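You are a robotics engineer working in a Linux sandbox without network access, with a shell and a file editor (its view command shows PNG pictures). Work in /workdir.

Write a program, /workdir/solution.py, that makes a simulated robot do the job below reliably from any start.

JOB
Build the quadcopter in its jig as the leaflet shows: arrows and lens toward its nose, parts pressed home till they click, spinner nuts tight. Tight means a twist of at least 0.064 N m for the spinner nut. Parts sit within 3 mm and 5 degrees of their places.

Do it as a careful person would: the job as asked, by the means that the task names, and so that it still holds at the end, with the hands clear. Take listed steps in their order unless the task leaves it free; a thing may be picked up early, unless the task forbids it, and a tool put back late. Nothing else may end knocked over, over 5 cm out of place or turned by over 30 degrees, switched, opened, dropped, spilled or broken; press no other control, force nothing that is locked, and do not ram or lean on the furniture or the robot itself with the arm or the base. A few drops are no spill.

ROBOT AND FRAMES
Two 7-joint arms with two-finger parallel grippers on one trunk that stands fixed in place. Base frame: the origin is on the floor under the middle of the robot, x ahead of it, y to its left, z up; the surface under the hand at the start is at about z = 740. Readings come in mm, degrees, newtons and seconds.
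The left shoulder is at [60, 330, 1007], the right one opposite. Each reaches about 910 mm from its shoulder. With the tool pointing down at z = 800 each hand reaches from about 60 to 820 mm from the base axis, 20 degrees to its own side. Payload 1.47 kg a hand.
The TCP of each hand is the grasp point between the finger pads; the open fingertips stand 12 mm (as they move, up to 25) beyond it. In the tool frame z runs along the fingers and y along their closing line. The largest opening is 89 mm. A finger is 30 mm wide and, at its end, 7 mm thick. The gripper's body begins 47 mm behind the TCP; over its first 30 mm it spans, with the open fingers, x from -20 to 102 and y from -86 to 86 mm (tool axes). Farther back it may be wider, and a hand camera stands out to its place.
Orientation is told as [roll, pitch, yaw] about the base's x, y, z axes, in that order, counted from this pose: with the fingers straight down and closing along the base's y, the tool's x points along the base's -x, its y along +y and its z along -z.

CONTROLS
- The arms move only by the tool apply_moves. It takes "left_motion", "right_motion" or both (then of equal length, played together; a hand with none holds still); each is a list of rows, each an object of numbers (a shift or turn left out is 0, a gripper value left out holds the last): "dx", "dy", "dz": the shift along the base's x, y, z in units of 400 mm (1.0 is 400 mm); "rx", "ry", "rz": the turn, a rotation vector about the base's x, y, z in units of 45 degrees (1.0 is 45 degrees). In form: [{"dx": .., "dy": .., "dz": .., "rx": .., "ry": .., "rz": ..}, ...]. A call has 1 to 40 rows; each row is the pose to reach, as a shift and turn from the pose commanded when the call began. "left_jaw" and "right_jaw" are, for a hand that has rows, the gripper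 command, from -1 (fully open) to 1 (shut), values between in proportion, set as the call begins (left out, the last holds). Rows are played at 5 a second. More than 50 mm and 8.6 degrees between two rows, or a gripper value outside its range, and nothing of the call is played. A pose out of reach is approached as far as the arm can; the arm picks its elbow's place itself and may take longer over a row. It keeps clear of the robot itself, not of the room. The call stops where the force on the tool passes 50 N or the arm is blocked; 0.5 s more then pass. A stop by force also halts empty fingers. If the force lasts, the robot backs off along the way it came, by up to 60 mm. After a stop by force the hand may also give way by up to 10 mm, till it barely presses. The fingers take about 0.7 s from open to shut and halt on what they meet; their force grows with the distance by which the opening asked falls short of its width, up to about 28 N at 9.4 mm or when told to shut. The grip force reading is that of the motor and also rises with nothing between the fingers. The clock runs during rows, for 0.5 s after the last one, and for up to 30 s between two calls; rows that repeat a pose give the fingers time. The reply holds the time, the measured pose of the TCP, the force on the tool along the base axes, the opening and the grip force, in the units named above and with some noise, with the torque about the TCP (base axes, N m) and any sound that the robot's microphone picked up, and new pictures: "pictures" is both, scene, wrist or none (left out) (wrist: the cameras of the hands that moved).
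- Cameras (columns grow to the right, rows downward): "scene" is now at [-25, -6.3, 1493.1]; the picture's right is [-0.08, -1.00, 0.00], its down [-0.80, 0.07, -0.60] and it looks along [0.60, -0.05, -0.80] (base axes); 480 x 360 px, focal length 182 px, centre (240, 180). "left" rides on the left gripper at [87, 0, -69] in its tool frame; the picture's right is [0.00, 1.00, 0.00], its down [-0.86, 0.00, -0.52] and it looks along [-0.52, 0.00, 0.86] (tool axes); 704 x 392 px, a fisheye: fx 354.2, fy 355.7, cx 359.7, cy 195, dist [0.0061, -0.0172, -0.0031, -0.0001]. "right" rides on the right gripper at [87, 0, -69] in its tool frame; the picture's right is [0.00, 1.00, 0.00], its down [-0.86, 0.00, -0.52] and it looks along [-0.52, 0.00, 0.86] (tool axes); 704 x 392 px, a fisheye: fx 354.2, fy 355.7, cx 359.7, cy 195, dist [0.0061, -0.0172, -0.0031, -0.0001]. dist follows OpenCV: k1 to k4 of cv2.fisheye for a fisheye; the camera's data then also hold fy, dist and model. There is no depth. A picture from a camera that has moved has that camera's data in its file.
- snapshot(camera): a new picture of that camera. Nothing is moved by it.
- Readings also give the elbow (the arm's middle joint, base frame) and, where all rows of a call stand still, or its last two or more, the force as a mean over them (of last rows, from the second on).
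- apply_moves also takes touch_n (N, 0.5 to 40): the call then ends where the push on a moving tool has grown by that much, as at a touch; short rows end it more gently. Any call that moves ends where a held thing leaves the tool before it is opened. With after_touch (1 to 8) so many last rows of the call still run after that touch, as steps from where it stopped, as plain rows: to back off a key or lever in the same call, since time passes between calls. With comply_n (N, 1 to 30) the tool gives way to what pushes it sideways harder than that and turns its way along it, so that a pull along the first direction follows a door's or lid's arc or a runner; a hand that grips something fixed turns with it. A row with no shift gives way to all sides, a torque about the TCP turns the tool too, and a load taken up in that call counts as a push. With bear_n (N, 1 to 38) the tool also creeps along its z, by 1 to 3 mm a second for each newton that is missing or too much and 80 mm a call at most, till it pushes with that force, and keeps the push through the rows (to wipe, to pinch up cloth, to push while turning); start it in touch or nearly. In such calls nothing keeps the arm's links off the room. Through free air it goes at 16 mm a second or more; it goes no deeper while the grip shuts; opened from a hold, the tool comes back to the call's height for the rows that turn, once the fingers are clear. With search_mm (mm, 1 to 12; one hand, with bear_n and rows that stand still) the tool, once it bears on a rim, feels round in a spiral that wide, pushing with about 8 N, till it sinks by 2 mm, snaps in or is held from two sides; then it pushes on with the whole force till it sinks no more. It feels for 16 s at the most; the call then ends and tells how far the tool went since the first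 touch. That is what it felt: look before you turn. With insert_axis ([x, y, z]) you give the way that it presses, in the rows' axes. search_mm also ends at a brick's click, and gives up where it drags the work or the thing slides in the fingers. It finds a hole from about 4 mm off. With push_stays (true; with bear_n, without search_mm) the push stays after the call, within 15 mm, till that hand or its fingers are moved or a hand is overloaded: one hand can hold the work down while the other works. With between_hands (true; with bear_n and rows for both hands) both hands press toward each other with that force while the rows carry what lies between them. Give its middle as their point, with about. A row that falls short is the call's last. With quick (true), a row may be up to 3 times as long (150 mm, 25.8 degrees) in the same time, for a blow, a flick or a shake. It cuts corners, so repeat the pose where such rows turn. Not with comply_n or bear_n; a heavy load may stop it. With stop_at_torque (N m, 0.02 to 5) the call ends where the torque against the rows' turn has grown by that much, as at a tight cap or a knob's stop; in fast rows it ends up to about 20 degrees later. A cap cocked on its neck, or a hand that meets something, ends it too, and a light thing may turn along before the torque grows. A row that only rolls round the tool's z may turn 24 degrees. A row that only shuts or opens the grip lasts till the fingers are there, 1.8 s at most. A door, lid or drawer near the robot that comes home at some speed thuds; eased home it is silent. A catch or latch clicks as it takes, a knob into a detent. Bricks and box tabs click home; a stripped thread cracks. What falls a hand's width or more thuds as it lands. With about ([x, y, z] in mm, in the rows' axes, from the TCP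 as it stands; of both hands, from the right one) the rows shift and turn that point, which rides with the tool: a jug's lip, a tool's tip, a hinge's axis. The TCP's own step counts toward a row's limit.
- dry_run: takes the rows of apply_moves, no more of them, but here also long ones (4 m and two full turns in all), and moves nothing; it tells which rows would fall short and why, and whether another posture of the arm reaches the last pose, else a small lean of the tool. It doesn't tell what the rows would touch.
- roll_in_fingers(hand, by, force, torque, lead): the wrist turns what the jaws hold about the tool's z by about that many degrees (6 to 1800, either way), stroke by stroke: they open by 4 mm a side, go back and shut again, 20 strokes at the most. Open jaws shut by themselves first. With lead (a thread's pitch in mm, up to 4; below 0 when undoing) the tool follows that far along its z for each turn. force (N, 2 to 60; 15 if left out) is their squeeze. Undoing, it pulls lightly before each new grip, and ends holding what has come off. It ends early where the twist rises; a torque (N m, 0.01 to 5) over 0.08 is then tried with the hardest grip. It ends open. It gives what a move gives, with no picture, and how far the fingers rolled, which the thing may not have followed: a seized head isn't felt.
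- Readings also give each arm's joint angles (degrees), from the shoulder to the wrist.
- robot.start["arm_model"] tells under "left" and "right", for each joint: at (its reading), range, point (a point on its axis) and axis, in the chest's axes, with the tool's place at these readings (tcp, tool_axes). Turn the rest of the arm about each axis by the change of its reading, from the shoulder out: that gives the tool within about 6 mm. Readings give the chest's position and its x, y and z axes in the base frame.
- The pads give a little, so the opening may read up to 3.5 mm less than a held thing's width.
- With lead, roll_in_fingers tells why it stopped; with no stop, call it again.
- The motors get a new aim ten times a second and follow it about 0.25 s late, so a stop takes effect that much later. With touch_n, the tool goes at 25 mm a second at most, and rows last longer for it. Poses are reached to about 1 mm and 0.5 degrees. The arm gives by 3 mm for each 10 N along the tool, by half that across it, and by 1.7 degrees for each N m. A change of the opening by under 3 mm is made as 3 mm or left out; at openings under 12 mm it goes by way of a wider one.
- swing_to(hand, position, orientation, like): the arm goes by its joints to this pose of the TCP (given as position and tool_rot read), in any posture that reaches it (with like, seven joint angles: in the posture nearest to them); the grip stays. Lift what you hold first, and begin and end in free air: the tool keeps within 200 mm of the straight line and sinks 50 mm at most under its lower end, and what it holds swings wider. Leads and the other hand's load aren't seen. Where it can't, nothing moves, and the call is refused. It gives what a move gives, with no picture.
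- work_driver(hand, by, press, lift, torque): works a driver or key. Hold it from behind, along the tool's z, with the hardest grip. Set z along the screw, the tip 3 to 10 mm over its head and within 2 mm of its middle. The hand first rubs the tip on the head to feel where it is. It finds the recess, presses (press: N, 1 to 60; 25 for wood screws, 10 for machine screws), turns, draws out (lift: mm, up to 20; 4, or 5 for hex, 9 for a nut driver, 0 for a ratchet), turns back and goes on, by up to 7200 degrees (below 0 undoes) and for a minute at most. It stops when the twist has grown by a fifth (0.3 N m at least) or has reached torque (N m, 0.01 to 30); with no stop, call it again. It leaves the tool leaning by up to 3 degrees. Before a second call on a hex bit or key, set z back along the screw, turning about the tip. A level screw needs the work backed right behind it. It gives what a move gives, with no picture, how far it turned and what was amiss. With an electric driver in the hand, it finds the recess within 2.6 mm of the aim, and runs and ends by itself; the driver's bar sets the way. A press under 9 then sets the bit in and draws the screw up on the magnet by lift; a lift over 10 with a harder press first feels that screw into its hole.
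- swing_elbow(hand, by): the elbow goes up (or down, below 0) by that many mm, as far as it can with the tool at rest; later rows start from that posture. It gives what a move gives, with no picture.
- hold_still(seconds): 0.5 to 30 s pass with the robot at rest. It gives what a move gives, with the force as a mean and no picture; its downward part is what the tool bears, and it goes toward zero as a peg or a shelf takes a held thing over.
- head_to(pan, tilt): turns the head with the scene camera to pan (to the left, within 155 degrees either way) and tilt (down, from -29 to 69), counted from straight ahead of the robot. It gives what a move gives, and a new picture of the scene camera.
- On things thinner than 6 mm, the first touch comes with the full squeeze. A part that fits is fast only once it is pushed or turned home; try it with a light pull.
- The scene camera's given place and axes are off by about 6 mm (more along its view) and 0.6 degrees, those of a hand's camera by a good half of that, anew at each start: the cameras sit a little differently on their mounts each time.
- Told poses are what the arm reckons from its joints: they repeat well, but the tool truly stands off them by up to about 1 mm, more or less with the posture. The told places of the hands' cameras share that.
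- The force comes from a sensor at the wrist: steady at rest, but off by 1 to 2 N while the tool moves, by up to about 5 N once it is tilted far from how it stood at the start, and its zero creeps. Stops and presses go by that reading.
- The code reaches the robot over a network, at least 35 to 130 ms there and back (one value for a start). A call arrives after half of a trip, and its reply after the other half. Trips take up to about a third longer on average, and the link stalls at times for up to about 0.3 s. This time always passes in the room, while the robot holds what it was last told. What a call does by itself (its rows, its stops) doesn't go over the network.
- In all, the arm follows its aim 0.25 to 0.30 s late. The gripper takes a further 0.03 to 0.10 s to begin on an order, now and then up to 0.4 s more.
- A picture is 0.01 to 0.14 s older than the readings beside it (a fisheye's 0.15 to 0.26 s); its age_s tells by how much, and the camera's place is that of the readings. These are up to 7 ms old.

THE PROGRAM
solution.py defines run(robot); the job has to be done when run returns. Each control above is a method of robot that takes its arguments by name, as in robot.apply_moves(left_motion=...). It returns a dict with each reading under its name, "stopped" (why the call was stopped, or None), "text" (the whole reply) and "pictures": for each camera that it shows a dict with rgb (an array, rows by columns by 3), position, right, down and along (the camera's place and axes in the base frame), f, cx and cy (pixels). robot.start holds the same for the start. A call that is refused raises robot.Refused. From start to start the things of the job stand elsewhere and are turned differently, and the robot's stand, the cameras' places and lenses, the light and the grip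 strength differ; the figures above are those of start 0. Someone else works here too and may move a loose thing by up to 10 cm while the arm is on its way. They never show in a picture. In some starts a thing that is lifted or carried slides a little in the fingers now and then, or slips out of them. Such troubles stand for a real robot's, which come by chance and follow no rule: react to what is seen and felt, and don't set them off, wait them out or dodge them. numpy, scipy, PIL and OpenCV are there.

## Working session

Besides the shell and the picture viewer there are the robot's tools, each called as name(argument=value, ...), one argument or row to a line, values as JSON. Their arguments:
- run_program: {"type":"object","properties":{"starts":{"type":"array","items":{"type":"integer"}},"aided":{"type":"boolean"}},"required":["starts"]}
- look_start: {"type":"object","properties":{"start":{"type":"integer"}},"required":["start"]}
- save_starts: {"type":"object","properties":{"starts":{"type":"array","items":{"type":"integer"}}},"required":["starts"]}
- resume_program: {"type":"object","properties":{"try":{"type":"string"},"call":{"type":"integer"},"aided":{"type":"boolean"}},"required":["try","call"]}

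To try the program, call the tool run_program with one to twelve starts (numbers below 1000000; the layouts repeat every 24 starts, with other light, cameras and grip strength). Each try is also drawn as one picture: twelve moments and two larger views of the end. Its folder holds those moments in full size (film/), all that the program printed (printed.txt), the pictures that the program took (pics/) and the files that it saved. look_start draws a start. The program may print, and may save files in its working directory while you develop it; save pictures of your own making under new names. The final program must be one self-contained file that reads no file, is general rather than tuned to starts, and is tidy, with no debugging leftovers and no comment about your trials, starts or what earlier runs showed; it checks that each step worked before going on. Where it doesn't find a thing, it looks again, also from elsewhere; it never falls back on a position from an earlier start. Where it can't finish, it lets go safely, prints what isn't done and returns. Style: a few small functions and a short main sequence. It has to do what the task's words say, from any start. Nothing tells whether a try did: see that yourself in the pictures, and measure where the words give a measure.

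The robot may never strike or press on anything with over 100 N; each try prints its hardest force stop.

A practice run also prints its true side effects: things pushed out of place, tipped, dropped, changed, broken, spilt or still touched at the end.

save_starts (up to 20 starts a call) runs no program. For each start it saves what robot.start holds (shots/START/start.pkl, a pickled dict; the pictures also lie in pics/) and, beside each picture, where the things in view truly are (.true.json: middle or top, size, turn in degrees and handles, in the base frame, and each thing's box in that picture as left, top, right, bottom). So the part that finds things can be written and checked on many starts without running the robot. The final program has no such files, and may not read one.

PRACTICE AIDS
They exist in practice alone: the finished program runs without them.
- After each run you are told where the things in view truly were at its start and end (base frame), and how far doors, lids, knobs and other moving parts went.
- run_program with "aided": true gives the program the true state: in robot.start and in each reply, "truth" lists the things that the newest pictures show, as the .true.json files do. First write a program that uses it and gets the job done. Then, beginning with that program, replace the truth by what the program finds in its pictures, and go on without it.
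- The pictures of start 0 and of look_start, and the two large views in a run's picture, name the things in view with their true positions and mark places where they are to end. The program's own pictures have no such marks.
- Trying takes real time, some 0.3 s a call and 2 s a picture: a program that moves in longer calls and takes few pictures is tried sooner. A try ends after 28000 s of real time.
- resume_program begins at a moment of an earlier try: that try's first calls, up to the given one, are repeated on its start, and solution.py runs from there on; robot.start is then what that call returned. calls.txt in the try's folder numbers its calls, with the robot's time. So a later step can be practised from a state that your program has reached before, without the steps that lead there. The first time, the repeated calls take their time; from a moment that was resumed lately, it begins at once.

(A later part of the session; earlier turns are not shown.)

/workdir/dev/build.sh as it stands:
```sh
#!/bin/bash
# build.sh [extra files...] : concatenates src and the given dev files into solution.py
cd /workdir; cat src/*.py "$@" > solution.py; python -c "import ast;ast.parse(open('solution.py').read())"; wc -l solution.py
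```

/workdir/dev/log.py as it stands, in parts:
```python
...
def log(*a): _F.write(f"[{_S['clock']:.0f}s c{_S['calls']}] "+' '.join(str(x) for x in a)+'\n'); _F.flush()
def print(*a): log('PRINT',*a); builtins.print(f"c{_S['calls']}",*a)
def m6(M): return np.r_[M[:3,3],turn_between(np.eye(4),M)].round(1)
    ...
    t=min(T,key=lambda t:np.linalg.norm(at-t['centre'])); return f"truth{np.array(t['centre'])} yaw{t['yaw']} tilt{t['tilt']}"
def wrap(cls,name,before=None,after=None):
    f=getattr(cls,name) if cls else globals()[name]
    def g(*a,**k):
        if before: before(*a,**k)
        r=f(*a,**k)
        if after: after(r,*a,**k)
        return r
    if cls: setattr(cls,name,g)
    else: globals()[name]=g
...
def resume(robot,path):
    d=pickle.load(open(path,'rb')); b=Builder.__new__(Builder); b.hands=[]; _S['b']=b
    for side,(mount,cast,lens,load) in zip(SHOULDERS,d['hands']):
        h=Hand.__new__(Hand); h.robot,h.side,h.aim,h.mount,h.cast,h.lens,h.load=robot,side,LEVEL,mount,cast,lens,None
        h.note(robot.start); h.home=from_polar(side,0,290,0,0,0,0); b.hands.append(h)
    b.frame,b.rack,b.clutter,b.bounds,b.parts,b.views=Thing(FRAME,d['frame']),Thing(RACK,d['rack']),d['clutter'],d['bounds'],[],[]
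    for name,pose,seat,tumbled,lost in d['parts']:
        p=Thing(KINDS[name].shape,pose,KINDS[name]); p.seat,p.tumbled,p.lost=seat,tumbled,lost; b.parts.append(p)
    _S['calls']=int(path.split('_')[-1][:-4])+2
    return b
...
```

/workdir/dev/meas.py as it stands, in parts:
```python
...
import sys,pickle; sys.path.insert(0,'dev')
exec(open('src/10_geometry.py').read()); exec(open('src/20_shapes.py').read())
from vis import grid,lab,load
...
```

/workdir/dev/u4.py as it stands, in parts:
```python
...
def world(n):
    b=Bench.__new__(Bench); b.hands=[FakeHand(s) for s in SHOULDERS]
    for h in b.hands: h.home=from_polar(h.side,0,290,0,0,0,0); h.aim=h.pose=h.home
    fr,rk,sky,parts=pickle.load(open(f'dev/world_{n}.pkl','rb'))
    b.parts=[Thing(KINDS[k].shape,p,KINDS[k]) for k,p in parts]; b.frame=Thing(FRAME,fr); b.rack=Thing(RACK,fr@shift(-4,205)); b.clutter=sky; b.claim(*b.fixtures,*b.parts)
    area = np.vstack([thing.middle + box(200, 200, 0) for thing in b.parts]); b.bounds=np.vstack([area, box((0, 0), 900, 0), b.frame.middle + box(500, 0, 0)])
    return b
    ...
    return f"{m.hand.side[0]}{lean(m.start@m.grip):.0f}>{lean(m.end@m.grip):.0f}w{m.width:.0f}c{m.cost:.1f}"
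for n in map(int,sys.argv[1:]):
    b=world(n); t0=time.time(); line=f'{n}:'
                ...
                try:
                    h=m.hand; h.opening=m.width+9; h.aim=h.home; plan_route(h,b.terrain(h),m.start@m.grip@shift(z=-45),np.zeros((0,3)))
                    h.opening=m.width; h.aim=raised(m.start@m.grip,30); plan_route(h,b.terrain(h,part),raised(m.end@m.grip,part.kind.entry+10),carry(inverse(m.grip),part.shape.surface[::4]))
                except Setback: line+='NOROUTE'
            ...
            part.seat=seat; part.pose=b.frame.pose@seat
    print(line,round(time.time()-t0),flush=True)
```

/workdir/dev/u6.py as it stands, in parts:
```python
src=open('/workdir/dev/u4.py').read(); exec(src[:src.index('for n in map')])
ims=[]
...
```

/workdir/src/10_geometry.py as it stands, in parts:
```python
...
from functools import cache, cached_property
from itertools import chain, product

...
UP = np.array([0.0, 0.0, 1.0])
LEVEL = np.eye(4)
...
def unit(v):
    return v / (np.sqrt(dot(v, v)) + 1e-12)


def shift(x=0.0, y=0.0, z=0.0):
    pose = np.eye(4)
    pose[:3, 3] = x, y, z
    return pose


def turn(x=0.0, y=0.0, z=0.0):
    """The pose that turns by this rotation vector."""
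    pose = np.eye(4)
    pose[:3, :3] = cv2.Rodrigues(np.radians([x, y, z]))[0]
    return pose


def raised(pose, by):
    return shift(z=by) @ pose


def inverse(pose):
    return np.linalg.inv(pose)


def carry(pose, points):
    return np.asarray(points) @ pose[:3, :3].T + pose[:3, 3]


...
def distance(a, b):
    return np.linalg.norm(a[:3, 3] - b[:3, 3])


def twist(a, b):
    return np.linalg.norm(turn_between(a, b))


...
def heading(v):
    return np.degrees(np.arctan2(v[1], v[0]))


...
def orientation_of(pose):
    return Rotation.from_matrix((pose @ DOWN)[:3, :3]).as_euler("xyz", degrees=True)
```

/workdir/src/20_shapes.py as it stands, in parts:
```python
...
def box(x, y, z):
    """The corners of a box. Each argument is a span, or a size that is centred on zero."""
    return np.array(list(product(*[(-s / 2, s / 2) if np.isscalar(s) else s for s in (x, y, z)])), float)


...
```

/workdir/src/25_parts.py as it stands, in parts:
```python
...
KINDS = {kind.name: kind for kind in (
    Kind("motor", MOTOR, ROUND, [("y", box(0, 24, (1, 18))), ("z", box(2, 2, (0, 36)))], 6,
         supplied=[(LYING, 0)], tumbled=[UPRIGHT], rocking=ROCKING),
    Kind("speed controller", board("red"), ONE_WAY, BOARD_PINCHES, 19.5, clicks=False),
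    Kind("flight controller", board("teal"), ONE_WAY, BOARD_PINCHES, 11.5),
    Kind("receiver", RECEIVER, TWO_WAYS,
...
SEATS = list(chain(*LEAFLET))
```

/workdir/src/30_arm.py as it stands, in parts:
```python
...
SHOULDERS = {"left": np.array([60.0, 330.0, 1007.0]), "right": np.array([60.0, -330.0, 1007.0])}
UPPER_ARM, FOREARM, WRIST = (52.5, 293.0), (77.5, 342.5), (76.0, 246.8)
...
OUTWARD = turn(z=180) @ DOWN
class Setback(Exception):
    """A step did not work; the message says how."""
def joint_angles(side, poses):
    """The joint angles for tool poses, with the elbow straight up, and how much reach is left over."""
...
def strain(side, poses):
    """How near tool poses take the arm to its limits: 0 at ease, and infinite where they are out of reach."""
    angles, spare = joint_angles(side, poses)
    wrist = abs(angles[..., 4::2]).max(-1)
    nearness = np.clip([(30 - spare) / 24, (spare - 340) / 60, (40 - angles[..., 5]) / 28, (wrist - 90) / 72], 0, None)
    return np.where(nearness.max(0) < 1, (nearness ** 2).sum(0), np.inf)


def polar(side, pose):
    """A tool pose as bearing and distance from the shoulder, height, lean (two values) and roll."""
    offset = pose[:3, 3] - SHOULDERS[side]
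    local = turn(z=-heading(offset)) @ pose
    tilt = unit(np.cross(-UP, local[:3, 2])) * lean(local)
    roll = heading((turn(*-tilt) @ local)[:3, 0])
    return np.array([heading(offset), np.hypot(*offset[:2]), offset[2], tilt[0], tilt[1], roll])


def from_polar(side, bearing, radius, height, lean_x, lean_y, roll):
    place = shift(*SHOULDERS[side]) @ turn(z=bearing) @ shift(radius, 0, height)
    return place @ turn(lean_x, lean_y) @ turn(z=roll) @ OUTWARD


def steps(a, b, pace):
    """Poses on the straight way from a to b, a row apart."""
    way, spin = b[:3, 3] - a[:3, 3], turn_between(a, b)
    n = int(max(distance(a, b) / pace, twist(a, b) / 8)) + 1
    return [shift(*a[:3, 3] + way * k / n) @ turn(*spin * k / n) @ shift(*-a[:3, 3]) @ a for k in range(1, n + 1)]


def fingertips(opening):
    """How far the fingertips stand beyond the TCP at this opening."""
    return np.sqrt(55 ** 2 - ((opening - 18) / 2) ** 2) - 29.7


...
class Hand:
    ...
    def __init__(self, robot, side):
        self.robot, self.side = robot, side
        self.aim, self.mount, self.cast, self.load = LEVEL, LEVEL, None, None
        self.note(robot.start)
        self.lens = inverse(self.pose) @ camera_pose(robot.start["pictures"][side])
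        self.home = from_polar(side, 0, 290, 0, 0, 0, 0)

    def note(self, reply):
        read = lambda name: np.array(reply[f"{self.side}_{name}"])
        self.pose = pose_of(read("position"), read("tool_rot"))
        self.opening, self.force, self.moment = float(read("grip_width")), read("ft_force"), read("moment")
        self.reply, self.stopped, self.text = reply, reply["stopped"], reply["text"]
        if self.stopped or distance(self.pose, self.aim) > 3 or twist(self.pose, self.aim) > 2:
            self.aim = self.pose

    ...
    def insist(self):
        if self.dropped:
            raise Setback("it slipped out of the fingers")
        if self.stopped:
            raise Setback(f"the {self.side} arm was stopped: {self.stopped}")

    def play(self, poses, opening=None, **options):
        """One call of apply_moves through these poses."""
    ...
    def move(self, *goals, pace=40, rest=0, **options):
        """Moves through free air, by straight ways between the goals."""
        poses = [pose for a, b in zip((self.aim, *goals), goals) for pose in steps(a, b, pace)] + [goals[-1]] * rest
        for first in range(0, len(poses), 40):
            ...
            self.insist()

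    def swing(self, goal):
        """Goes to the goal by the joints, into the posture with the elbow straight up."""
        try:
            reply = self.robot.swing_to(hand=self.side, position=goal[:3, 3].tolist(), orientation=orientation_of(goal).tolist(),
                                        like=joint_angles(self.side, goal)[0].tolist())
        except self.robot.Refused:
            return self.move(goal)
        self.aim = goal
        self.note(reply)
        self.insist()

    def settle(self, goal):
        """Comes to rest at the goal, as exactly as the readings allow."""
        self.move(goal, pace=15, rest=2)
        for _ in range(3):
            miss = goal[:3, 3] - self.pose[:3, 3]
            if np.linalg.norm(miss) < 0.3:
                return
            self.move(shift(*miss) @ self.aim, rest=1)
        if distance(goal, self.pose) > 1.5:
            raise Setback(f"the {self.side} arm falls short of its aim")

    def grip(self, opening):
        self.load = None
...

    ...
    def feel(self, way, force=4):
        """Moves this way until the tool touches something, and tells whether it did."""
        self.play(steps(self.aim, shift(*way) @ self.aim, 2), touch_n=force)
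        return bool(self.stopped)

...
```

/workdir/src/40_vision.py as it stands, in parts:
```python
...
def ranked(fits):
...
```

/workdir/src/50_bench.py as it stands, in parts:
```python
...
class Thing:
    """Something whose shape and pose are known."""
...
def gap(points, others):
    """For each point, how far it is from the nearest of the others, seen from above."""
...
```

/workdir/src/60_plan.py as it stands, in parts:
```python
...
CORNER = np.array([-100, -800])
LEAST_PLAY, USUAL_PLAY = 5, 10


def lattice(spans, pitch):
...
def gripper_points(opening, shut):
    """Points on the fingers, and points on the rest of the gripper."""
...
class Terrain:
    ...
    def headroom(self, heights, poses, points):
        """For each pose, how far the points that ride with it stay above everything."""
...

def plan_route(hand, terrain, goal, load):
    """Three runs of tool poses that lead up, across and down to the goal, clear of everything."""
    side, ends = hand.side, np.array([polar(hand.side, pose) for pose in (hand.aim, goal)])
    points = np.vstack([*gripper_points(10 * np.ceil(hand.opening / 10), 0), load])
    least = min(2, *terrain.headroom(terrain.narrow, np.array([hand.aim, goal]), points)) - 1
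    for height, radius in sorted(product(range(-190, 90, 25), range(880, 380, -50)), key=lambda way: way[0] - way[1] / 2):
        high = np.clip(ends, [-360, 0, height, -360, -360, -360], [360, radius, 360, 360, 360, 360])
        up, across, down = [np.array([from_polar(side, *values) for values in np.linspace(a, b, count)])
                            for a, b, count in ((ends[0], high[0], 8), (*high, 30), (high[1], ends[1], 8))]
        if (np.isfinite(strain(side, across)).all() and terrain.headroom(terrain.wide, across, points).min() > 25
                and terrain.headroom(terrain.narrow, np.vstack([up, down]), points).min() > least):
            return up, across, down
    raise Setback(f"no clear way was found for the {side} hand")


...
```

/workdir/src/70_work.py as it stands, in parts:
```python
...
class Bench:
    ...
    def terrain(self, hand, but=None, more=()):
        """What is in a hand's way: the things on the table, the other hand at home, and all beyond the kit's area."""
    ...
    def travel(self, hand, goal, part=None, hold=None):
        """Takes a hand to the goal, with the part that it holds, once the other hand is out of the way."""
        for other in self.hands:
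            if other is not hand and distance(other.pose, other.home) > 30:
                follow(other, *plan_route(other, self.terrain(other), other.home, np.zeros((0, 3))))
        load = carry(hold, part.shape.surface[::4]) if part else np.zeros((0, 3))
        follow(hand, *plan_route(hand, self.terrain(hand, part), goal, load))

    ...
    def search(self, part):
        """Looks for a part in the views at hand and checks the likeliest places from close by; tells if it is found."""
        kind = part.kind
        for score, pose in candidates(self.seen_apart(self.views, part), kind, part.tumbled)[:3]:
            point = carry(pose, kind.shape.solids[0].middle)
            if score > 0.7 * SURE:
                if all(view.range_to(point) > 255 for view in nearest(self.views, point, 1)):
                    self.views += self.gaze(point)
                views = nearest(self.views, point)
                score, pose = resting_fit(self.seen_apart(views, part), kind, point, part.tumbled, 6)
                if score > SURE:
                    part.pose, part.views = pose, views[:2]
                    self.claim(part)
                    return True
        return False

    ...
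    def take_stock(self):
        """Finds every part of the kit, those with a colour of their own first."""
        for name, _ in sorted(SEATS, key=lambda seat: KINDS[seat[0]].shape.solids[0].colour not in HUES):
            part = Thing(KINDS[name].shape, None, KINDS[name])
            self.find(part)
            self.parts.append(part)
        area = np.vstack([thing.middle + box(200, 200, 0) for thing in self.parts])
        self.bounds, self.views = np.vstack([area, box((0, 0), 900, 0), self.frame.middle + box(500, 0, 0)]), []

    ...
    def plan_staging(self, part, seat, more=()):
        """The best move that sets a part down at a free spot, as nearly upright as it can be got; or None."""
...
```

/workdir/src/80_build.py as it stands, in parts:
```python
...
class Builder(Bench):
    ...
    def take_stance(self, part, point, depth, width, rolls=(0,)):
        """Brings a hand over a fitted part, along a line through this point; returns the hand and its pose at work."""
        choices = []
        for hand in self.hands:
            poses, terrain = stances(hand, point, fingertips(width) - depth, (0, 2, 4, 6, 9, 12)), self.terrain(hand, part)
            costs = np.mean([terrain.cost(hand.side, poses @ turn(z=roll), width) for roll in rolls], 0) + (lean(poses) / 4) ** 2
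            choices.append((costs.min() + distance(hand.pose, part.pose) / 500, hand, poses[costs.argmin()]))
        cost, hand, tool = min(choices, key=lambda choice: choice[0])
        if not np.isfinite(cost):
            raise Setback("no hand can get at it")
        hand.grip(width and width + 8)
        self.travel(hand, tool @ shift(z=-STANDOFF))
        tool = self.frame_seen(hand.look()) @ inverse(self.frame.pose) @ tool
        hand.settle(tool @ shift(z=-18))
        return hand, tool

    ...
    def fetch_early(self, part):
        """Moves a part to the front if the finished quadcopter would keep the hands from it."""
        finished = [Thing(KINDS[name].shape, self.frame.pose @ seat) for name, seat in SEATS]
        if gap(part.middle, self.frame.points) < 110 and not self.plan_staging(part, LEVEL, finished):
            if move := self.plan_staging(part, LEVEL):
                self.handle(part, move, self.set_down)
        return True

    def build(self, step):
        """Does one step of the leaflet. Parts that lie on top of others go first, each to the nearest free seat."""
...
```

```bash
cd /workdir && cut -c1-230 runs/017_start1/log.txt | head -90; tail -3 runs/017_start1/log.txt
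```

```text
[37s c24] frame [665.  -30.1 740.    0.   -0.  179.9] rack [ -4.2 204.1   0.1  -0.   -0.    0. ] [array([-3.7, -2.2, -7.5, -0.1, -0.5,  0.1]), array([-3.9,  5. ,  5.1,  0. ,  0.1, -0. ])]
[84s c41] frame [664.7 -29.9 739.9   0.   -0.  180. ] rack [ -4.1 204.9   0.2  -0.    0.   -0.3] [array([-1. , -0. , -8.5,  0.1, -0.8, -0. ]), array([-4.6,  3.1,  4.2, -0.3,  0.2, -0.1])]
[97s c43]  search True motor@[ 766.5 -157.7  751.9] tilt90 0.68 truth[ 766. -157.  752.] yaw-141.0 tilt90
[103s c46]  search True motor@[ 705.2 -390.3  751.9] tilt90 0.66 truth[ 705. -390.  752.] yaw1.0 tilt90
[110s c49]  search True motor@[451.8 -99.  751.9] tilt90 0.70 truth[452. -98. 752.] yaw166.0 tilt90
[110s c49]  search True motor@[ 769.  -407.3  751.9] tilt90 0.64 truth[ 768. -407.  752.] yaw-64.0 tilt90
[124s c55]  search True speed controller@[690.6 247.4 744.2] tilt0 0.65 truth[691. 248. 744.] yaw-160.0 tilt0
[131s c58]  search True flight controller@[411.3 142.  744.2] tilt0 0.67 truth[412. 143. 744.] yaw38.0 tilt0
[136s c60]  search True receiver@[592.5 259.4 749. ] tilt0 0.73 truth[593. 260. 749.] yaw-70.0 tilt0
[136s c60]  search True deck@[623.8 139.9 755.6] tilt0 0.45 truth[616. 140. 755.] yaw-90.0 tilt0
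[136s c60]  search True antenna@[ 733.2 -335.4  746.9] tilt86 0.78 
[136s c60]  search True battery@[455.9   7.8 750.9] tilt0 0.58 truth[457.   9. 751.] yaw20.0 tilt0
[161s c67]  search True pink propeller@[ 685.6 -240.2  750.4] tilt1 0.74 truth[ 686. -240.  750.] yaw-105.0 tilt180
[161s c67]  search True green propeller@[ 632.3 -215.9  750.5] tilt2 0.76 truth[ 632. -215.  750.] yaw-91.0 tilt0
[161s c67]  search True green propeller@[ 579.7 -243.4  753.4] tilt88 0.64 truth[ 579. -243.  753.] yaw-102.0 tilt89
[161s c67]  search True pink propeller@[ 710.1 -235.2  760.3] tilt0 0.76 truth[ 710. -235.  760.] yaw-85.0 tilt0
[161s c67]  search True camera@[739.8 131.  750.4] tilt0 0.52 truth[740. 131. 750.] yaw-131.0 tilt0
[161s c67]  search True puck@[ 596.7 -333.7  748. ] tilt0 0.51 
[161s c67]  search True nut@[ 751.6 -286.4  747.8] tilt90 0.52 truth[ 751. -283.  748.] yaw-80.0 tilt90
[195s c70]  search True nut@[ 478.8 -322.3  747.8] tilt90 0.48 truth[ 479. -322.  748.] yaw-116.0 tilt90
[195s c70]  search True nut@[ 487.1 -185.3  747.8] tilt90 0.51 truth[ 487. -185.  748.] yaw-100.0 tilt90
[195s c70]  search True nut@[ 787.3 -335.7  747.8] tilt90 0.38 truth[ 751. -283.  748.] yaw-80.0 tilt90
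[195s c70]  move g deck@[623.8 139.9 755.6] tilt0 left lean 0>0 w50 cost3.9 end [470.  260.  740.2] tilt0 tip [0.  0.  0.5]
[213s c77] PRINT Trying the deck again: it has shifted.
[213s c77]  move g deck@[616.3 139.  755.6] tilt0 left lean 0>0 w50 cost3.9 end [470.  260.  740.2] tilt0 tip [0.  0.  0.5]
[217s c80]   confirm [-0. -0. -0.  0.  0.  0.] 0.71 [616.3 138.9 755.6] truth[616. 140. 755.] yaw-90.0 tilt0
[222s c82]   feel False [616.1 138.8 773.7] F[ 0.  -0.1  0.1] w59.9
[224s c83]   close True 50.0 [616.  138.8 773.9] F[ 0.  -0.1  0.3] w50.1
[233s c89]   feel True [469.6 260.  764.1] F[-0.3 -0.2  0.3] w50.1
[233s c89]   withdraw; from aim [-146.7  121.1  -39.5]
[237s c92]   set down deck@[469.6 259.  745.6] tilt0 0.70 truth[469. 260. 745.] yaw-91.0 tilt0
[237s c92] INSTALL motor@[ 766.5 -157.7  751.9] tilt90 seat [-66.  74.  28.] call 90
[237s c92]  move g motor@[ 766.5 -157.7  751.9] tilt90 right lean 14>66 w24 cost3.3 end [ 409.5 -237.   742.8] tilt14 tip [-4.8  0.  13.7]
[251s c101]   confirm [ 0.2  0.2 -0.  -0.  -0.  -0.3] 0.68 [ 766.6 -157.6  751.9] truth[ 766. -157.  752.] yaw-141.0 tilt90
[259s c106]   feel False [ 764.  -159.4  771.2] F[-1.   0.3 -0.2] w33.9
[261s c107]   close True 24.0 [ 764.1 -159.5  771.1] F[-1.   0.3  0. ] w24.1
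[263s c109] Traceback (most recent call last):
  File "solution.py", line 1320, in handle
    finish(part, move, hold)
    ~~~~~~^^^^^^^^^^^^^^^^^^
  File "solution.py", line 1523, in g
    r=f(*a,**k)
  File "solution.py", line 1342, in set_down
    self.travel(hand, raised(tool, 20), part, hold)
    ~~~~~~~~~~~^^^^^^^^^^^^^^^^^^^^^^^^^^^^^^^^^^^^
  File "solution.py", line 1128, in travel
    follow(hand, *plan_route(hand, self.terrain(hand, part), goal, load))
                  ~~~~~~~~~~^^^^^^^^^^^^^^^^^^^^^^^^^^^^^^^^^^^^^^^^^^^^
  File "solution.py", line 1052, in plan_route
    raise Setback(f"no clear way was found for the {side} hand")
<run_path>.Setback: no clear way was found for the right hand

During handling of the above exception, another exception occurred:

Traceback (most recent call last):
  File "solution.py", line 1332, in put_back
    self.set_down(part, move._replace(end=move.start), hold)
    ~~~~~~~~~~~~~^^^^^^^^^^^^^^^^^^^^^^^^^^^^^^^^^^^^^^^^^^^
  File "solution.py", line 1523, in g
    r=f(*a,**k)
  File "solution.py", line 1342, in set_down
    self.travel(hand, raised(tool, 20), part, hold)
    ~~~~~~~~~~~^^^^^^^^^^^^^^^^^^^^^^^^^^^^^^^^^^^^
  File "solution.py", line 1128, in travel
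    follow(hand, *plan_route(hand, self.terrain(hand, part), goal, load))
                  ~~~~~~~~~~^^^^^^^^^^^^^^^^^^^^^^^^^^^^^^^^^^^^^^^^^^^^
  File "solution.py", line 1052, in plan_route
    raise Setback(f"no clear way was found for the {side} hand")
<run_path>.Setback: no clear way was found for the right hand

During handling of the above exception, another exception occurred:

Traceback (most recent call last):
  File "solution.py", line 1578, in run
    else: _run(robot)
          ~~~~^^^^^^^
  File "solution.py", line 1499, in run
    builder.build(step)
    ~~~~~~~~~~~~~^^^^^^
  File "solution.py", line 1488, in build
    self.persist(part, lambda: self.install(part, seat))
    ~~~~~~~~~~~~^^^^^^^^^^^^^^^^^^^^^^^^^^^^^^^^^^^^^^^^
  File "solution.py", line 1456, in persist
    if step():
       ~~~~^^
  File "solution.py", line 1488, in <lambda>
    self.persist(part, lambda: self.install(part, seat))
                               ~~~~~~~~~~~~^^^^^^^^^^^^
  File "solution.py", line 1523, in g
    r=f(*a,**k)
Refused: the rows must be a list of 1 to 40 entries

[263s c109] END real 229 cpu 104 pics 26
```

```bash
cd /workdir && python - <<'E'
p='src/30_arm.py'; s=open(p).read()
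a=s.index('def polar('); b=s.index('def steps(')
s=s[:a]+'''def tool_pose(side, angles):
    """The tool pose for joint angles with the elbow straight up."""
    pan, first, _, bend, swivel, wrist, roll = angles * (np.array([-1, 1, 1, 1, -1, 1, -1]) if side == "left" else 1)
    elbow = shift(*SHOULDERS[side]) @ turn(z=pan) @ turn(y=first) @ shift(UPPER_ARM[0], 0, UPPER_ARM[1])
    forearm = elbow @ turn(y=bend) @ shift(-FOREARM[0], 0, FOREARM[1]) @ turn(z=swivel)
    return forearm @ turn(y=wrist) @ shift(-WRIST[0], 0, WRIST[1]) @ turn(z=roll + 180)


def facing(side, point, tilt, roll):
    """The tool pose at a point that leans this far away from the shoulder and is rolled this far."""
    return shift(*point) @ turn(z=heading(point - SHOULDERS[side])) @ turn(y=-tilt) @ turn(z=roll) @ OUTWARD


'''+s[b:]
s=s.replace("self.home = from_polar(side, 0, 290, 0, 0, 0, 0)","self.home = shift(*SHOULDERS[side]) @ shift(290) @ OUTWARD")
a=s.index('    def swing('); b=s.index('    def settle(')
s=s[:a]+'''    def swing(self, goal, angles=None):
        """Goes to the goal by the joints, into the posture with the elbow straight up."""
        angles = joint_angles(self.side, goal)[0] if angles is None else angles
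        try:
            reply = self.robot.swing_to(hand=self.side, position=goal[:3, 3].tolist(),
                                        orientation=orientation_of(goal).tolist(), like=angles.tolist())
        except self.robot.Refused:
            return self.move(goal)
        self.aim = goal
        self.note(reply)
        self.insist()

'''+s[b:]
s=s.replace("self.play(steps(self.aim, shift(*way) @ self.aim, 2), touch_n=force)","self.play(steps(self.aim, shift(*way) @ self.aim, max(2, np.linalg.norm(way) / 39)), touch_n=force)")
open(p,'w').write(s)

p='src/60_plan.py'; s=open(p).read()
a=s.index('def plan_route(')
s=s[:a]+'''def backed_off(side, terrain, pose, points):
    """The nearest pose above or behind this one where the arm is at ease and well clear of everything."""
    poses = np.array([shift(*far * unit(UP - back * pose[:3, 2])) @ pose for far in range(0, 220, 12) for back in (0, 1, 9)])
    room = terrain.headroom(terrain.wide, poses, points)
    return poses[np.argmax(np.minimum(room, 24) - 100 * np.isinf(strain(side, poses)))]


def plan_route(hand, terrain, goal, load):
    """A way to the goal that is clear of everything: where to back off to, and the joint angles to pass from there."""
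    side, points = hand.side, np.vstack([*gripper_points(10 * np.ceil(hand.opening / 10), 0), load])
    ends = np.array([backed_off(side, terrain, pose, points) for pose in (hand.aim, goal)])
    (a, b), least = joint_angles(side, ends)[0], min(16, terrain.headroom(terrain.wide, ends, points).min() - 3)
    for rise, fold in sorted(product((0, 2, 4, 7, 10, 14, 19, 25, 32), (0, 12, 25, 45)), key=lambda way: way[0] + way[1] / 2):
        arch = np.array([0, -rise - fold * 0.6, 0, fold, 0, 0, 0])
        corners = [a, *[a + (b - a) * share + arch for share in (0.15, 0.85) if arch.any()], b]
        runs = [np.linspace(p, q, int(abs((q - p) / SWING).max()) + 2)[1:] for p, q in pairwise(corners)]
        stops = np.vstack([a, *runs])
        poses = np.array([tool_pose(side, angles) for p, q in pairwise(stops) for angles in np.linspace(p, q, 12)])
        if terrain.headroom(terrain.wide, poses, points).min() > least:
            return ends[0], stops[1:]
    raise Setback(f"no clear way was found for the {side} hand")


def follow(hand, goal, start, stops):
    """Takes a route. Its long run goes by the joints, which keeps the elbow up."""
    if distance(hand.aim, start) > 1:
        hand.move(start)
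    for angles in stops:
        hand.swing(tool_pose(hand.side, angles), angles)
    if distance(hand.aim, goal) > 0.3 or twist(hand.aim, goal) > 0.2:
        hand.move(goal)


def viewpoints(hand, point, ranges=(215, 270), rolls=(0, 35, -35, 70, -70, 110, -110)):
    """Tool poses from which the hand's camera looks straight at a point, the better ones first."""
    poses = [(facing(hand.side, point, tilt, roll), span) for span, roll, tilt in product(ranges, rolls, (20, 31, 10, 42, 55))]
    return np.array([shift(*point - carry(pose @ hand.lens, span * UP)) @ pose for pose, span in poses])


def stances(hand, point, depth):
    """Nearly upright tool poses whose axis runs through a point this far beyond the TCP."""
    return np.array([facing(hand.side, point, tilt, roll) @ shift(z=-depth)
                     for tilt, roll in product((0, 2, 4, 6, 9, 12), range(-150, 151, 15))])
'''
s=s.replace("LEAST_PLAY, USUAL_PLAY = 5, 10\n","LEAST_PLAY, USUAL_PLAY = 5, 10\nSWING = np.array([50, 35, 35, 45, 60, 45, 150])\n")
open(p,'w').write(s)
p='src/10_geometry.py'; s=open(p).read()
s=s.replace("import chain, product","import chain, pairwise, product"); open(p,'w').write(s)
p='src/70_work.py'; s=open(p).read()
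s=s.replace("follow(other, *plan_route(","follow(other, other.home, *plan_route(").replace("follow(hand, *plan_route(","follow(hand, goal, *plan_route(")
s=s.replace("kind, point, part.tumbled, 6)","kind, point, part.tumbled, max(6, kind.shape.radius / 4))")
open(p,'w').write(s)
p='src/80_build.py'; s=open(p).read()
s=s.replace("fingertips(width) - depth, (0, 2, 4, 6, 9, 12))","fingertips(width) - depth)")
s=s.replace('''        finished = [Thing(KINDS[name].shape, self.frame.pose @ seat) for name, seat in SEATS]
        if gap(part.middle, self.frame.points) < 110 and not self.plan_staging(part, LEVEL, finished):''','''        last = max(k for k, (name, _) in enumerate(SEATS) if name == part.kind.name)
        earlier = [Thing(KINDS[name].shape, self.frame.pose @ seat) for name, seat in SEATS[:last]]
        if gap(part.middle, self.frame.points) < 110 and not self.plan_staging(part, LEVEL, earlier):''')
s=s.replace("if the finished quadcopter would keep","if the parts that are fitted before it would keep")
open(p,'w').write(s)
for p in ('dev/u4.py','dev/log.py'):
    s=open(p).read().replace("from_polar(h.side,0,290,0,0,0,0)","shift(*SHOULDERS[h.side])@shift(290)@OUTWARD").replace("from_polar(side,0,290,0,0,0,0)","shift(*SHOULDERS[side])@shift(290)@OUTWARD")
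    s=s.replace("def wrap(cls,name,before=None,after=None):","import functools\ndef wrap(cls,name,before=None,after=None):").replace("    def g(*a,**k):","    @functools.wraps(f)\n    def g(*a,**k):")
    s=s.replace("h.aim=h.home; plan_route(h,b.terrain(h),m.start@m.grip@shift(z=-45),np.zeros((0,3)))","h.aim=h.home; line+='_%d'%len(plan_route(h,b.terrain(h),m.start@m.grip@shift(z=-45),np.zeros((0,3)))[1])")
    s=s.replace("plan_route(h,b.terrain(h,part),raised(m.end@m.grip,part.kind.entry+10),carry(inverse(m.grip),part.shape.surface[::4]))","line+='%d'%len(plan_route(h,b.terrain(h,part),raised(m.end@m.grip,part.kind.entry+10),carry(inverse(m.grip),part.shape.surface[::4]))[1])")
    open(p,'w').write(s)
E
python - <<'E'
exec(open('/workdir/dev/env.py').read())
for side in SHOULDERS:
    P=facing(side,np.array([600,50,800.]),20,40)@turn(x=15); q=joint_angles(side,P)[0]; print(q,m6(inverse(P)@tool_pose(side,q)))
E
python dev/u4.py 1 3 5 > /tmp/a & python dev/u4.py 0 2 4 >/tmp/b; wait; cat /tmp/a /tmp/b | grep -o "^[0-9]*:\|[a-z]*:[^ ]*NO[^ ]*\| [0-9]*$" | tr '\n' ' '; head -1 /tmp/a
```

```text
[ 30.15  32.7   -0.   103.75 -20.72  35.68  60.82] [ 0. -0.  0. -0.  0. -0.]
[ 32.24  41.64   0.    88.53  18.13  41.64 -57.65] [ 0. -0. -0. -0. -0. -0.]
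1: nut:r10>0w16c1.5/90,_33l10>68w16c3.0/22,_2NOROUTEl5>5w16c1.4_24  16 3: mot:r20>68w24c6.9/22,NOROUTEr0>0w24c0.6_21 nut:NONE[514. nut:NONE[727.  11 5: spe:NONE[ fli:NONE[898.  8 0: mot:r20>0w24c2.1/90,_34l10>10w24c0.9/90,_23l41>36w24c4.7/14,NOROUTE  14 2:  11 4:  9 1: mot:r30>60w24c3.5/0,_34r5>5w24c1.2_13 mot:r30>60w24c3.9/0,_24l0>0w24c0.5_22 mot:r20>68w24c3.3/22,_33l5>5w24c2.0_24 mot:r10>68w24c3.1/22,_33l0>0w24c0.5_21 spe:l5>5w40c1.3_33 fli:l5>5w40c2.0_24 rec:l5>5w18c0.8/0,_23r5>5w18c2.3_24 cam:l5>5w19c1.2_33 dec:l5>5w50c0.7_23 ant:r26>60w16c2.1_23 puc:r0>0w22c1.1_22 bat:r0>0w28c1.0_23 pin:r0>0w13c1.1_32 gre:r1>50w8c3.2/40,_23r5>5w13c1.8_24 gre:r1>0w13c1.6_23 pin:r5>5w13c2.5/0,_33l5>5w13c2.3_24 nut:r10>68w16c4.5/22,_33r5>5w16c0.9_24 nut:r60>16w16c4.0/14,_23r5>5w16c0.8_21 nut:r10>66w16c4.3/14,_24l0>0w16c0.7_21 nut:r10>0w16c1.5/90,_33l10>68w16c3.0/22,_2NOROUTEl5>5w16c1.4_24 16
```

```bash
cd /workdir && cat > /tmp/dbg.py <<'E'
src=open('/workdir/dev/u4.py').read(); exec(src[:src.index('for n in map')])
_pr=plan_route
def plan_route(hand,terrain,goal,load):
    try: return _pr(hand,terrain,goal,load)
    except Setback:
        side, points = hand.side, np.vstack([*gripper_points(10 * np.ceil(hand.opening / 10), 0), load])
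        ends = np.array([backed_off(side, terrain, pose, points) for pose in (hand.aim, goal)]); a,b=joint_angles(side,ends)[0]
        print(side,ends[:,:3,3].round().tolist(),a.round(),b.round(),terrain.headroom(terrain.wide,ends,points))
        P=np.array([tool_pose(side,q) for q in np.linspace(a,b,7)]); print(P[:,:3,3].round().tolist(),terrain.headroom(terrain.wide,P,points).round())
        raise
exec(src[src.index('for n in map'):].replace("print(line,","(line,").replace(",flush=True",""))
E
python /tmp/dbg.py 1 3 0
```

```text
left [[402.0, -24.0, 800.0], [407.0, 43.0, 794.0]] [  48.   23.   -0.  115.   -9.   50. -125.] [ 60.  52.  -0.  84. -38. 103. 153.] [30.03 30.17]
[[402.0, -24.0, 800.0], [395.0, -12.0, 785.0], [393.0, 2.0, 776.0], [394.0, 16.0, 772.0], [397.0, 28.0, 775.0], [402.0, 37.0, 782.0], [407.0, 43.0, 794.0]] [30. 14.  5. -1.  4.  9. 30.]
right [[350.0, -330.0, 1007.0], [585.0, -350.0, 815.0]] [ -0. -38.  -0. 143.   0.  74.   0.] [ -1.  16.  -0. 129. -33.  21. 153.] [242.44  24.49]
[[350.0, -330.0, 1007.0], [399.0, -349.0, 989.0], [445.0, -363.0, 966.0], [489.0, -371.0, 937.0], [528.0, -371.0, 902.0], [561.0, -364.0, 861.0], [585.0, -350.0, 815.0]] [  242.   221.  -960.  -986. -1027. -1058.    24.]
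left [[350.0, 330.0, 1007.0], [411.0, 250.0, 810.0]] [  0. -38.  -0. 143.  -0.  74.  -0.] [  15.   -8.   -0.  161. -121.   20.  128.] [242.44  30.07]
[[350.0, 330.0, 1007.0], [380.0, 383.0, 983.0], [417.0, 406.0, 969.0], [453.0, 393.0, 951.0], [473.0, 352.0, 918.0], [461.0, 297.0, 868.0], [411.0, 250.0, 810.0]] [  242.   209. -1040.    14.  -103.    73.    30.]
```

```bash
cd /workdir && python - <<'E'
p='src/60_plan.py'; s=open(p).read()
a=s.index("    (a, b), least = joint_angles"); b=s.index('def follow(')
s=s[:a]+'''    (a, b), enough = joint_angles(side, ends)[0], min(16, terrain.headroom(terrain.wide, ends, points).min() - 3)
    routes = []
    for arch in ARCHES:
        corners = [a, *[a + (b - a) * share + arch for share in (0.1, 0.9) if arch.any()], b]
        stops = np.vstack([a, *[np.linspace(p, q, int(abs((q - p) / SWING).max()) + 2)[1:] for p, q in pairwise(corners)]])
        poses = np.array([tool_pose(side, angles) for p, q in pairwise(stops) for angles in np.linspace(p, q, 12)])
        routes.append((terrain.headroom(terrain.wide, poses, points).min(), stops[1:]))
        if routes[-1][0] > enough:
            break
    room, stops = ranked(routes)[0]
    if room < min(5, enough):
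        raise Setback(f"no clear way was found for the {side} hand")
    return ends[0], stops


'''+s[b:]
s=s.replace("SWING = np.array([50, 35, 35, 45, 60, 45, 150])\n","""SWING = np.array([50, 35, 35, 45, 60, 45, 150])
# Ways to bend a route, as changes of the joint angles: inward, upward, and by folding the arm. The smallest come first.
ARCHES = sorted((np.array([inward, -rise - 0.6 * fold, 0, fold, 0, 0, 0]) for inward, rise, fold
                 in product((0, 12, 25, -12), (0, 2, 4, 7, 10, 14, 19, 25, 32), (0, 12, 25, 45))), key=np.linalg.norm)
""")
open(p,'w').write(s)
p='src/70_work.py'; s=open(p).read()
s=s.replace('''        area = np.vstack([thing.middle + box(200, 200, 0) for thing in self.parts])
        self.bounds, self.views = np.vstack([area, box((0, 0), 900, 0), self.frame.middle + box(500, 0, 0)]), []''','''        area = [thing.middle + box(200, 200, 0) for thing in self.parts]
        self.bounds, self.views = np.vstack([*area, self.frame.middle + box(500, 1140, 0)]), []''')
open(p,'w').write(s)
p='dev/u4.py'; s=open(p).read()
s=s.replace("box((0, 0), 900, 0), b.frame.middle + box(500, 0, 0)","b.frame.middle + box(500, 1140, 0)")
open(p,'w').write(s)
E
python /tmp/dbg.py 1 3 0
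```

```text
(no output)
```

```bash
cd /workdir && dev/build.sh dev/log.py
```

```text
1593 solution.py
```

run_program(
  starts=[1],
  aided=true,
)

```text
start 1: the program ran to its end; ended at 299 s after 134 calls; force stops 1, the hardest at 50 N; side effects: none; picture: runs/018_start1/film.png
truly, at the start (base frame, mm): green propeller middle [579.0, -243.0, 753.0], turned -102.0 degrees; pink propeller middle [686.0, -240.0, 750.0], turned -105.0 degrees; green propeller middle [632.0, -215.0, 750.0], turned -91.0 degrees; pink propeller middle [710.0, -235.0, 760.0], turned -85.0 degrees; speed controller middle [691.0, 248.0, 744.0], turned -160.0 degrees; brushless motor middle [452.0, -98.0, 752.0], turned 166.0 degrees; spinner nut middle [479.0, -322.0, 748.0], turned -116.0 degrees; brushless motor middle [768.0, -407.0, 752.0], turned -64.0 degrees; spinner nut middle [487.0, -185.0, 748.0], turned -100.0 degrees; brushless motor middle [766.0, -157.0, 752.0], turned -141.0 degrees; spinner nut middle [787.0, -335.0, 748.0], turned -20.0 degrees; brushless motor middle [705.0, -390.0, 752.0], turned 1.0 degrees; spinner nut middle [751.0, -283.0, 748.0], turned -80.0 degrees; flight controller middle [412.0, 143.0, 744.0], turned 38.0 degrees; nose camera middle [740.0, 131.0, 750.0], turned -131.0 degrees; radio receiver middle [593.0, 260.0, 749.0], turned -70.0 degrees
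truly, at the end (base frame, mm): green propeller middle [579.0, -243.0, 753.0], turned -102.0 degrees; pink propeller middle [686.0, -240.0, 750.0], turned -105.0 degrees; green propeller middle [633.0, -206.0, 750.0], turned -103.0 degrees; pink propeller middle [710.0, -234.0, 760.0], turned -85.0 degrees; speed controller middle [691.0, 248.0, 744.0], turned -160.0 degrees; brushless motor middle [452.0, -98.0, 752.0], turned 166.0 degrees; brushless motor middle [768.0, -407.0, 752.0], turned -64.0 degrees; spinner nut middle [487.0, -185.0, 748.0], turned -100.0 degrees; brushless motor middle [644.0, -85.0, 762.0], turned 156.0 degrees; spinner nut middle [787.0, -335.0, 748.0], turned -20.0 degrees; brushless motor middle [705.0, -390.0, 752.0], turned 1.0 degrees; spinner nut middle [751.0, -283.0, 748.0], turned -80.0 degrees; flight controller middle [412.0, 143.0, 744.0], turned 38.0 degrees; nose camera middle [740.0, 131.0, 750.0], turned -131.0 degrees; radio receiver middle [593.0, 260.0, 749.0], turned -70.0 degrees; top deck middle [616.0, 140.0, 755.0], turned -90.0 degrees
c85 Trying the motor again: the right arm was stopped: stopped in row 3 (right hand): the arm was blocked (hand on something outside); the commanded pose is now the measured one.
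c93 Trying the motor again: no way to grip it was found.
c97 Trying the motor again: no way to grip it was found.
c101 Trying the motor again: no way to grip it was found.
c105 Trying the motor again: no way to grip it was found.
c109 Trying the motor again: no way to grip it was found.
c113 Trying the motor again: no way to grip it was found.
c117 Trying the motor again: no way to grip it was found.
c121 Trying the motor again: no way to grip it was found.
c125 Trying the motor again: no way to grip it was found.
c129 Trying the motor again: no way to grip it was found.
c133 Trying the motor again: no way to grip it was found.
c133 Stopped: the motor could not be fitted.
```

```bash
cd /workdir && grep -n -A16 -m1 INSTALL runs/018_start1/log.txt | cut -c1-230; sed -n 72,92p runs/018_start1/calls.txt | tr '\n' ';'; ls runs/018_start1 runs/018_start1/film
```

```text
23:[179s c60] INSTALL motor@[ 766.3 -157.5  751.9] tilt90 seat [-66.  74.  28.] call 58
24-[179s c60]  move set_down motor@[ 766.3 -157.5  751.9] tilt90 right lean 14>66 w24 cost3.5 end [ 409.5 -237.   742.8] tilt14 tip [-3.8  0.  13.9]
25-[200s c65]   confirm [ 0.4  0.4  0.  -0.  -0.  -1. ] 0.67 [ 766.5 -157.3  751.9] truth[ 766. -157.  752.] yaw-141.0 tilt90
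26-[209s c70]   feel False [ 763.7 -159.2  773. ] F[-0.7 -0.1  0. ] w33.9
27-[211s c71]   close True 24.0 [ 763.7 -159.3  773. ] F[-0.8  0.2 -0.2] w24.1
28-[221s c77]   STOP right stopped in row 3 (right hand): the force on the tool passed its limit at 50 N (the readings are from after the stop); the commanded pose is  [ 428.3 -288.6  804.1] [1.3 0.8 3.6] 24.1
29-[228s c82]   STOP right stopped in row 4 (right hand): the arm was blocked (forearm on something outside); the commanded pose is now the measured one [ 662.7 -182.3 1034.2] [-3.3  0.7 -4.9] 24.1
30-[230s c83]   STOP right stopped in row 2 (right hand): the arm was blocked (forearm on something outside); the commanded pose is now the measured one [ 657.3 -194.5 1041.1] [-1.3  0.7  2.4] 24.1
31-[230s c83]   feel True [ 657.3 -194.5 1041.1] F[-1.3  0.7  2.4] w24.1
32-[230s c83]   withdraw; from aim [-105.8  -27.4  239.4]
33-[232s c84]   heard : thud
34-[233s c85]   STOP right stopped in row 3 (right hand): the arm was blocked (hand on something outside); the commanded pose is now the measured one [ 661.5 -199.3 1035.4] [-1.4  0.9  2.5] 33.6
35-[233s c85] PRINT Trying the motor again: the right arm was stopped: stopped in row 3 (right hand): the arm was blocked (hand on something outside); the commanded pose is now the measured one.
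36-[235s c87]   heard : thud
37-[244s c93]  search True motor@[642.6 -86.2 751.9] tilt90 0.53 truth[644. -85. 762.] yaw156.0 tilt90
38-[244s c93] INSTALL motor@[642.6 -86.2 751.9] tilt90 seat [-66.  74.  28.] call 91
39-[244s c93] PRINT Trying the motor again: no way to grip it was found.
72 215.9 s swing_to;73 218.4 s swing_to;74 219.6 s swing_to;75 220.8 s apply_moves;76 221.8 s apply_moves;77 222.7 s apply_moves;78 224.6 s apply_moves;79 226.4 s apply_moves;80 228.4 s apply_moves;81 230.4 s apply_moves;82 231.8 s apply_moves;83 232.9 s apply_moves;84 233.8 s apply_moves;85 235.4 s swing_to;86 237.5 s swing_to;87 239.4 s swing_to;88 240.5 s swing_to;89 241.5 s apply_moves;90 243.3 s swing_to;91 244.3 s apply_moves;92 246.5 s swing_to;runs/018_start1:
calls.txt
film
film.png
log.txt
pics
printed.txt
solution.py
state_103.pkl
state_107.pkl
state_111.pkl
state_115.pkl
state_119.pkl
state_123.pkl
state_127.pkl
state_131.pkl
state_58.pkl
state_91.pkl
state_95.pkl
state_99.pkl
views.pkl

runs/018_start1/film:
00_0s.png
01_20s.png
02_31s.png
03_62s.png
04_80s.png
05_97s.png
06_116s.png
07_142s.png
08_204s.png
09_241s.png
10_268s.png
11_299s.png
```

```bash
cd /workdir && cat >> dev/log.py <<'E'
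VERBOSE=False
class Spy:
    def __init__(s,r): s.r=r; s.Refused=r.Refused; s.start=r.start
    def __getattr__(s,n):
        f=getattr(s.r,n)
        def g(**k):
            side=k.get('hand') or ('left' if 'left_motion' in k else 'right')
            try: r=f(**k)
            except s.Refused as e: log('  REFUSED',n,str(e)[:200],np.round(k.get('position',0)),np.round(k.get('like',0))); raise
            q=np.array(r[side+'_joint angles'])
            if VERBOSE or (n=='swing_to' and abs(q-k['like']).max()>25): log('   ',n,len(k.get(side+'_motion',[])),np.round(r[side+'_position']),q.round(),np.round(k.get('like',0)),np.round(r[side+'_elbow']))
            return r
        return g
_run2=run
def run(robot): _run2(Spy(robot))
E
cat > dev/res.sh <<'E'
#!/bin/bash
# res.sh run call [python line] : builds a solution that resumes from that state
cd /workdir; python - "$1" "$2" "$3" <<'P' > /tmp/res.py
import sys,base64
d=open(f'runs/{sys.argv[1]}/state_{sys.argv[2]}.pkl','rb').read()
print("import base64\nRESUME='state_%s.pkl'\nopen(RESUME,'wb').write(base64.b64decode(%r))"%(sys.argv[2],base64.b64encode(d)))
print(sys.argv[3])
P
dev/build.sh dev/log.py /tmp/res.py
E
chmod +x dev/res.sh; dev/res.sh 018_start1 58 "VERBOSE=True; ATTEMPTS=1"
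```

```text
1612 solution.py
```

resume_program(
  try="018_start1",
  call=58,
)

```text
start 1: the program ran to its end; ended at 221 s after 28 calls; force stops 1, the hardest at 51 N; side effects: quad prop2 is still touched; picture: runs/019_start1/film.png
truly, at the start (base frame, mm): green propeller middle [579.0, -243.0, 753.0], turned -102.0 degrees; pink propeller middle [686.0, -240.0, 750.0], turned -105.0 degrees; green propeller middle [632.0, -215.0, 750.0], turned -91.0 degrees; pink propeller middle [710.0, -235.0, 760.0], turned -85.0 degrees; speed controller middle [691.0, 248.0, 744.0], turned -160.0 degrees; brushless motor middle [452.0, -98.0, 752.0], turned 166.0 degrees; spinner nut middle [479.0, -322.0, 748.0], turned -116.0 degrees; brushless motor middle [768.0, -407.0, 752.0], turned -64.0 degrees; spinner nut middle [487.0, -185.0, 748.0], turned -100.0 degrees; brushless motor middle [766.0, -157.0, 752.0], turned -141.0 degrees; spinner nut middle [787.0, -335.0, 748.0], turned -20.0 degrees; brushless motor middle [705.0, -390.0, 752.0], turned 1.0 degrees; spinner nut middle [751.0, -283.0, 748.0], turned -80.0 degrees; flight controller middle [412.0, 143.0, 744.0], turned 38.0 degrees; nose camera middle [740.0, 131.0, 750.0], turned -131.0 degrees; radio receiver middle [593.0, 260.0, 749.0], turned -70.0 degrees
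truly, at the end (base frame, mm): green propeller middle [579.0, -243.0, 753.0], turned -102.0 degrees; pink propeller middle [703.0, -249.0, 750.0], turned -77.0 degrees; green propeller middle [627.0, -208.0, 750.0], turned -89.0 degrees; pink propeller middle [710.0, -234.0, 760.0], turned -77.0 degrees; speed controller middle [691.0, 248.0, 744.0], turned -160.0 degrees; brushless motor middle [452.0, -98.0, 752.0], turned 166.0 degrees; spinner nut middle [479.0, -322.0, 748.0], turned -116.0 degrees; brushless motor middle [768.0, -407.0, 752.0], turned -64.0 degrees; spinner nut middle [487.0, -185.0, 748.0], turned -100.0 degrees; brushless motor middle [687.0, -235.0, 767.0], turned -124.0 degrees; spinner nut middle [787.0, -335.0, 748.0], turned -20.0 degrees; brushless motor middle [705.0, -390.0, 752.0], turned 1.0 degrees; spinner nut middle [751.0, -283.0, 748.0], turned -80.0 degrees; flight controller middle [412.0, 143.0, 744.0], turned 38.0 degrees; nose camera middle [740.0, 131.0, 750.0], turned -131.0 degrees; radio receiver middle [593.0, 260.0, 749.0], turned -70.0 degrees
c85 Trying the motor again: the right arm was stopped: stopped in row 3 (right hand): the arm was blocked; the commanded pose is now the measured one.
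ution.py", line 1587, in run
    b.build([(n,s) for n,s in step if not any(p.seat is not None and p.kind.name==n and distance(p.seat,s)<1 for p in b.parts)])
    ~~~~~~~^^^^^^^^^^^^^^^^^^^^^^^^^^^^^^^^^^^^^^^^^^^^^^^^^^^^^^^^^^^^^^^^^^^^^^^^^^^^^^^^^^^^^^^^^^^^^^^^^^^^^^^^^^^^^^^^^^^^^
  File "solution.py", line 1497, in build
    self.persist(part, lambda: self.install(part, seat))
    ~~~~~~~~~~~~^^^^^^^^^^^^^^^^^^^^^^^^^^^^^^^^^^^^^^^^
  File "solution.py", line 1468, in persist
    raise Setback(f"the {part.kind.name} could not be fitted")
<run_path>.Setback: the motor could not be fitted
```

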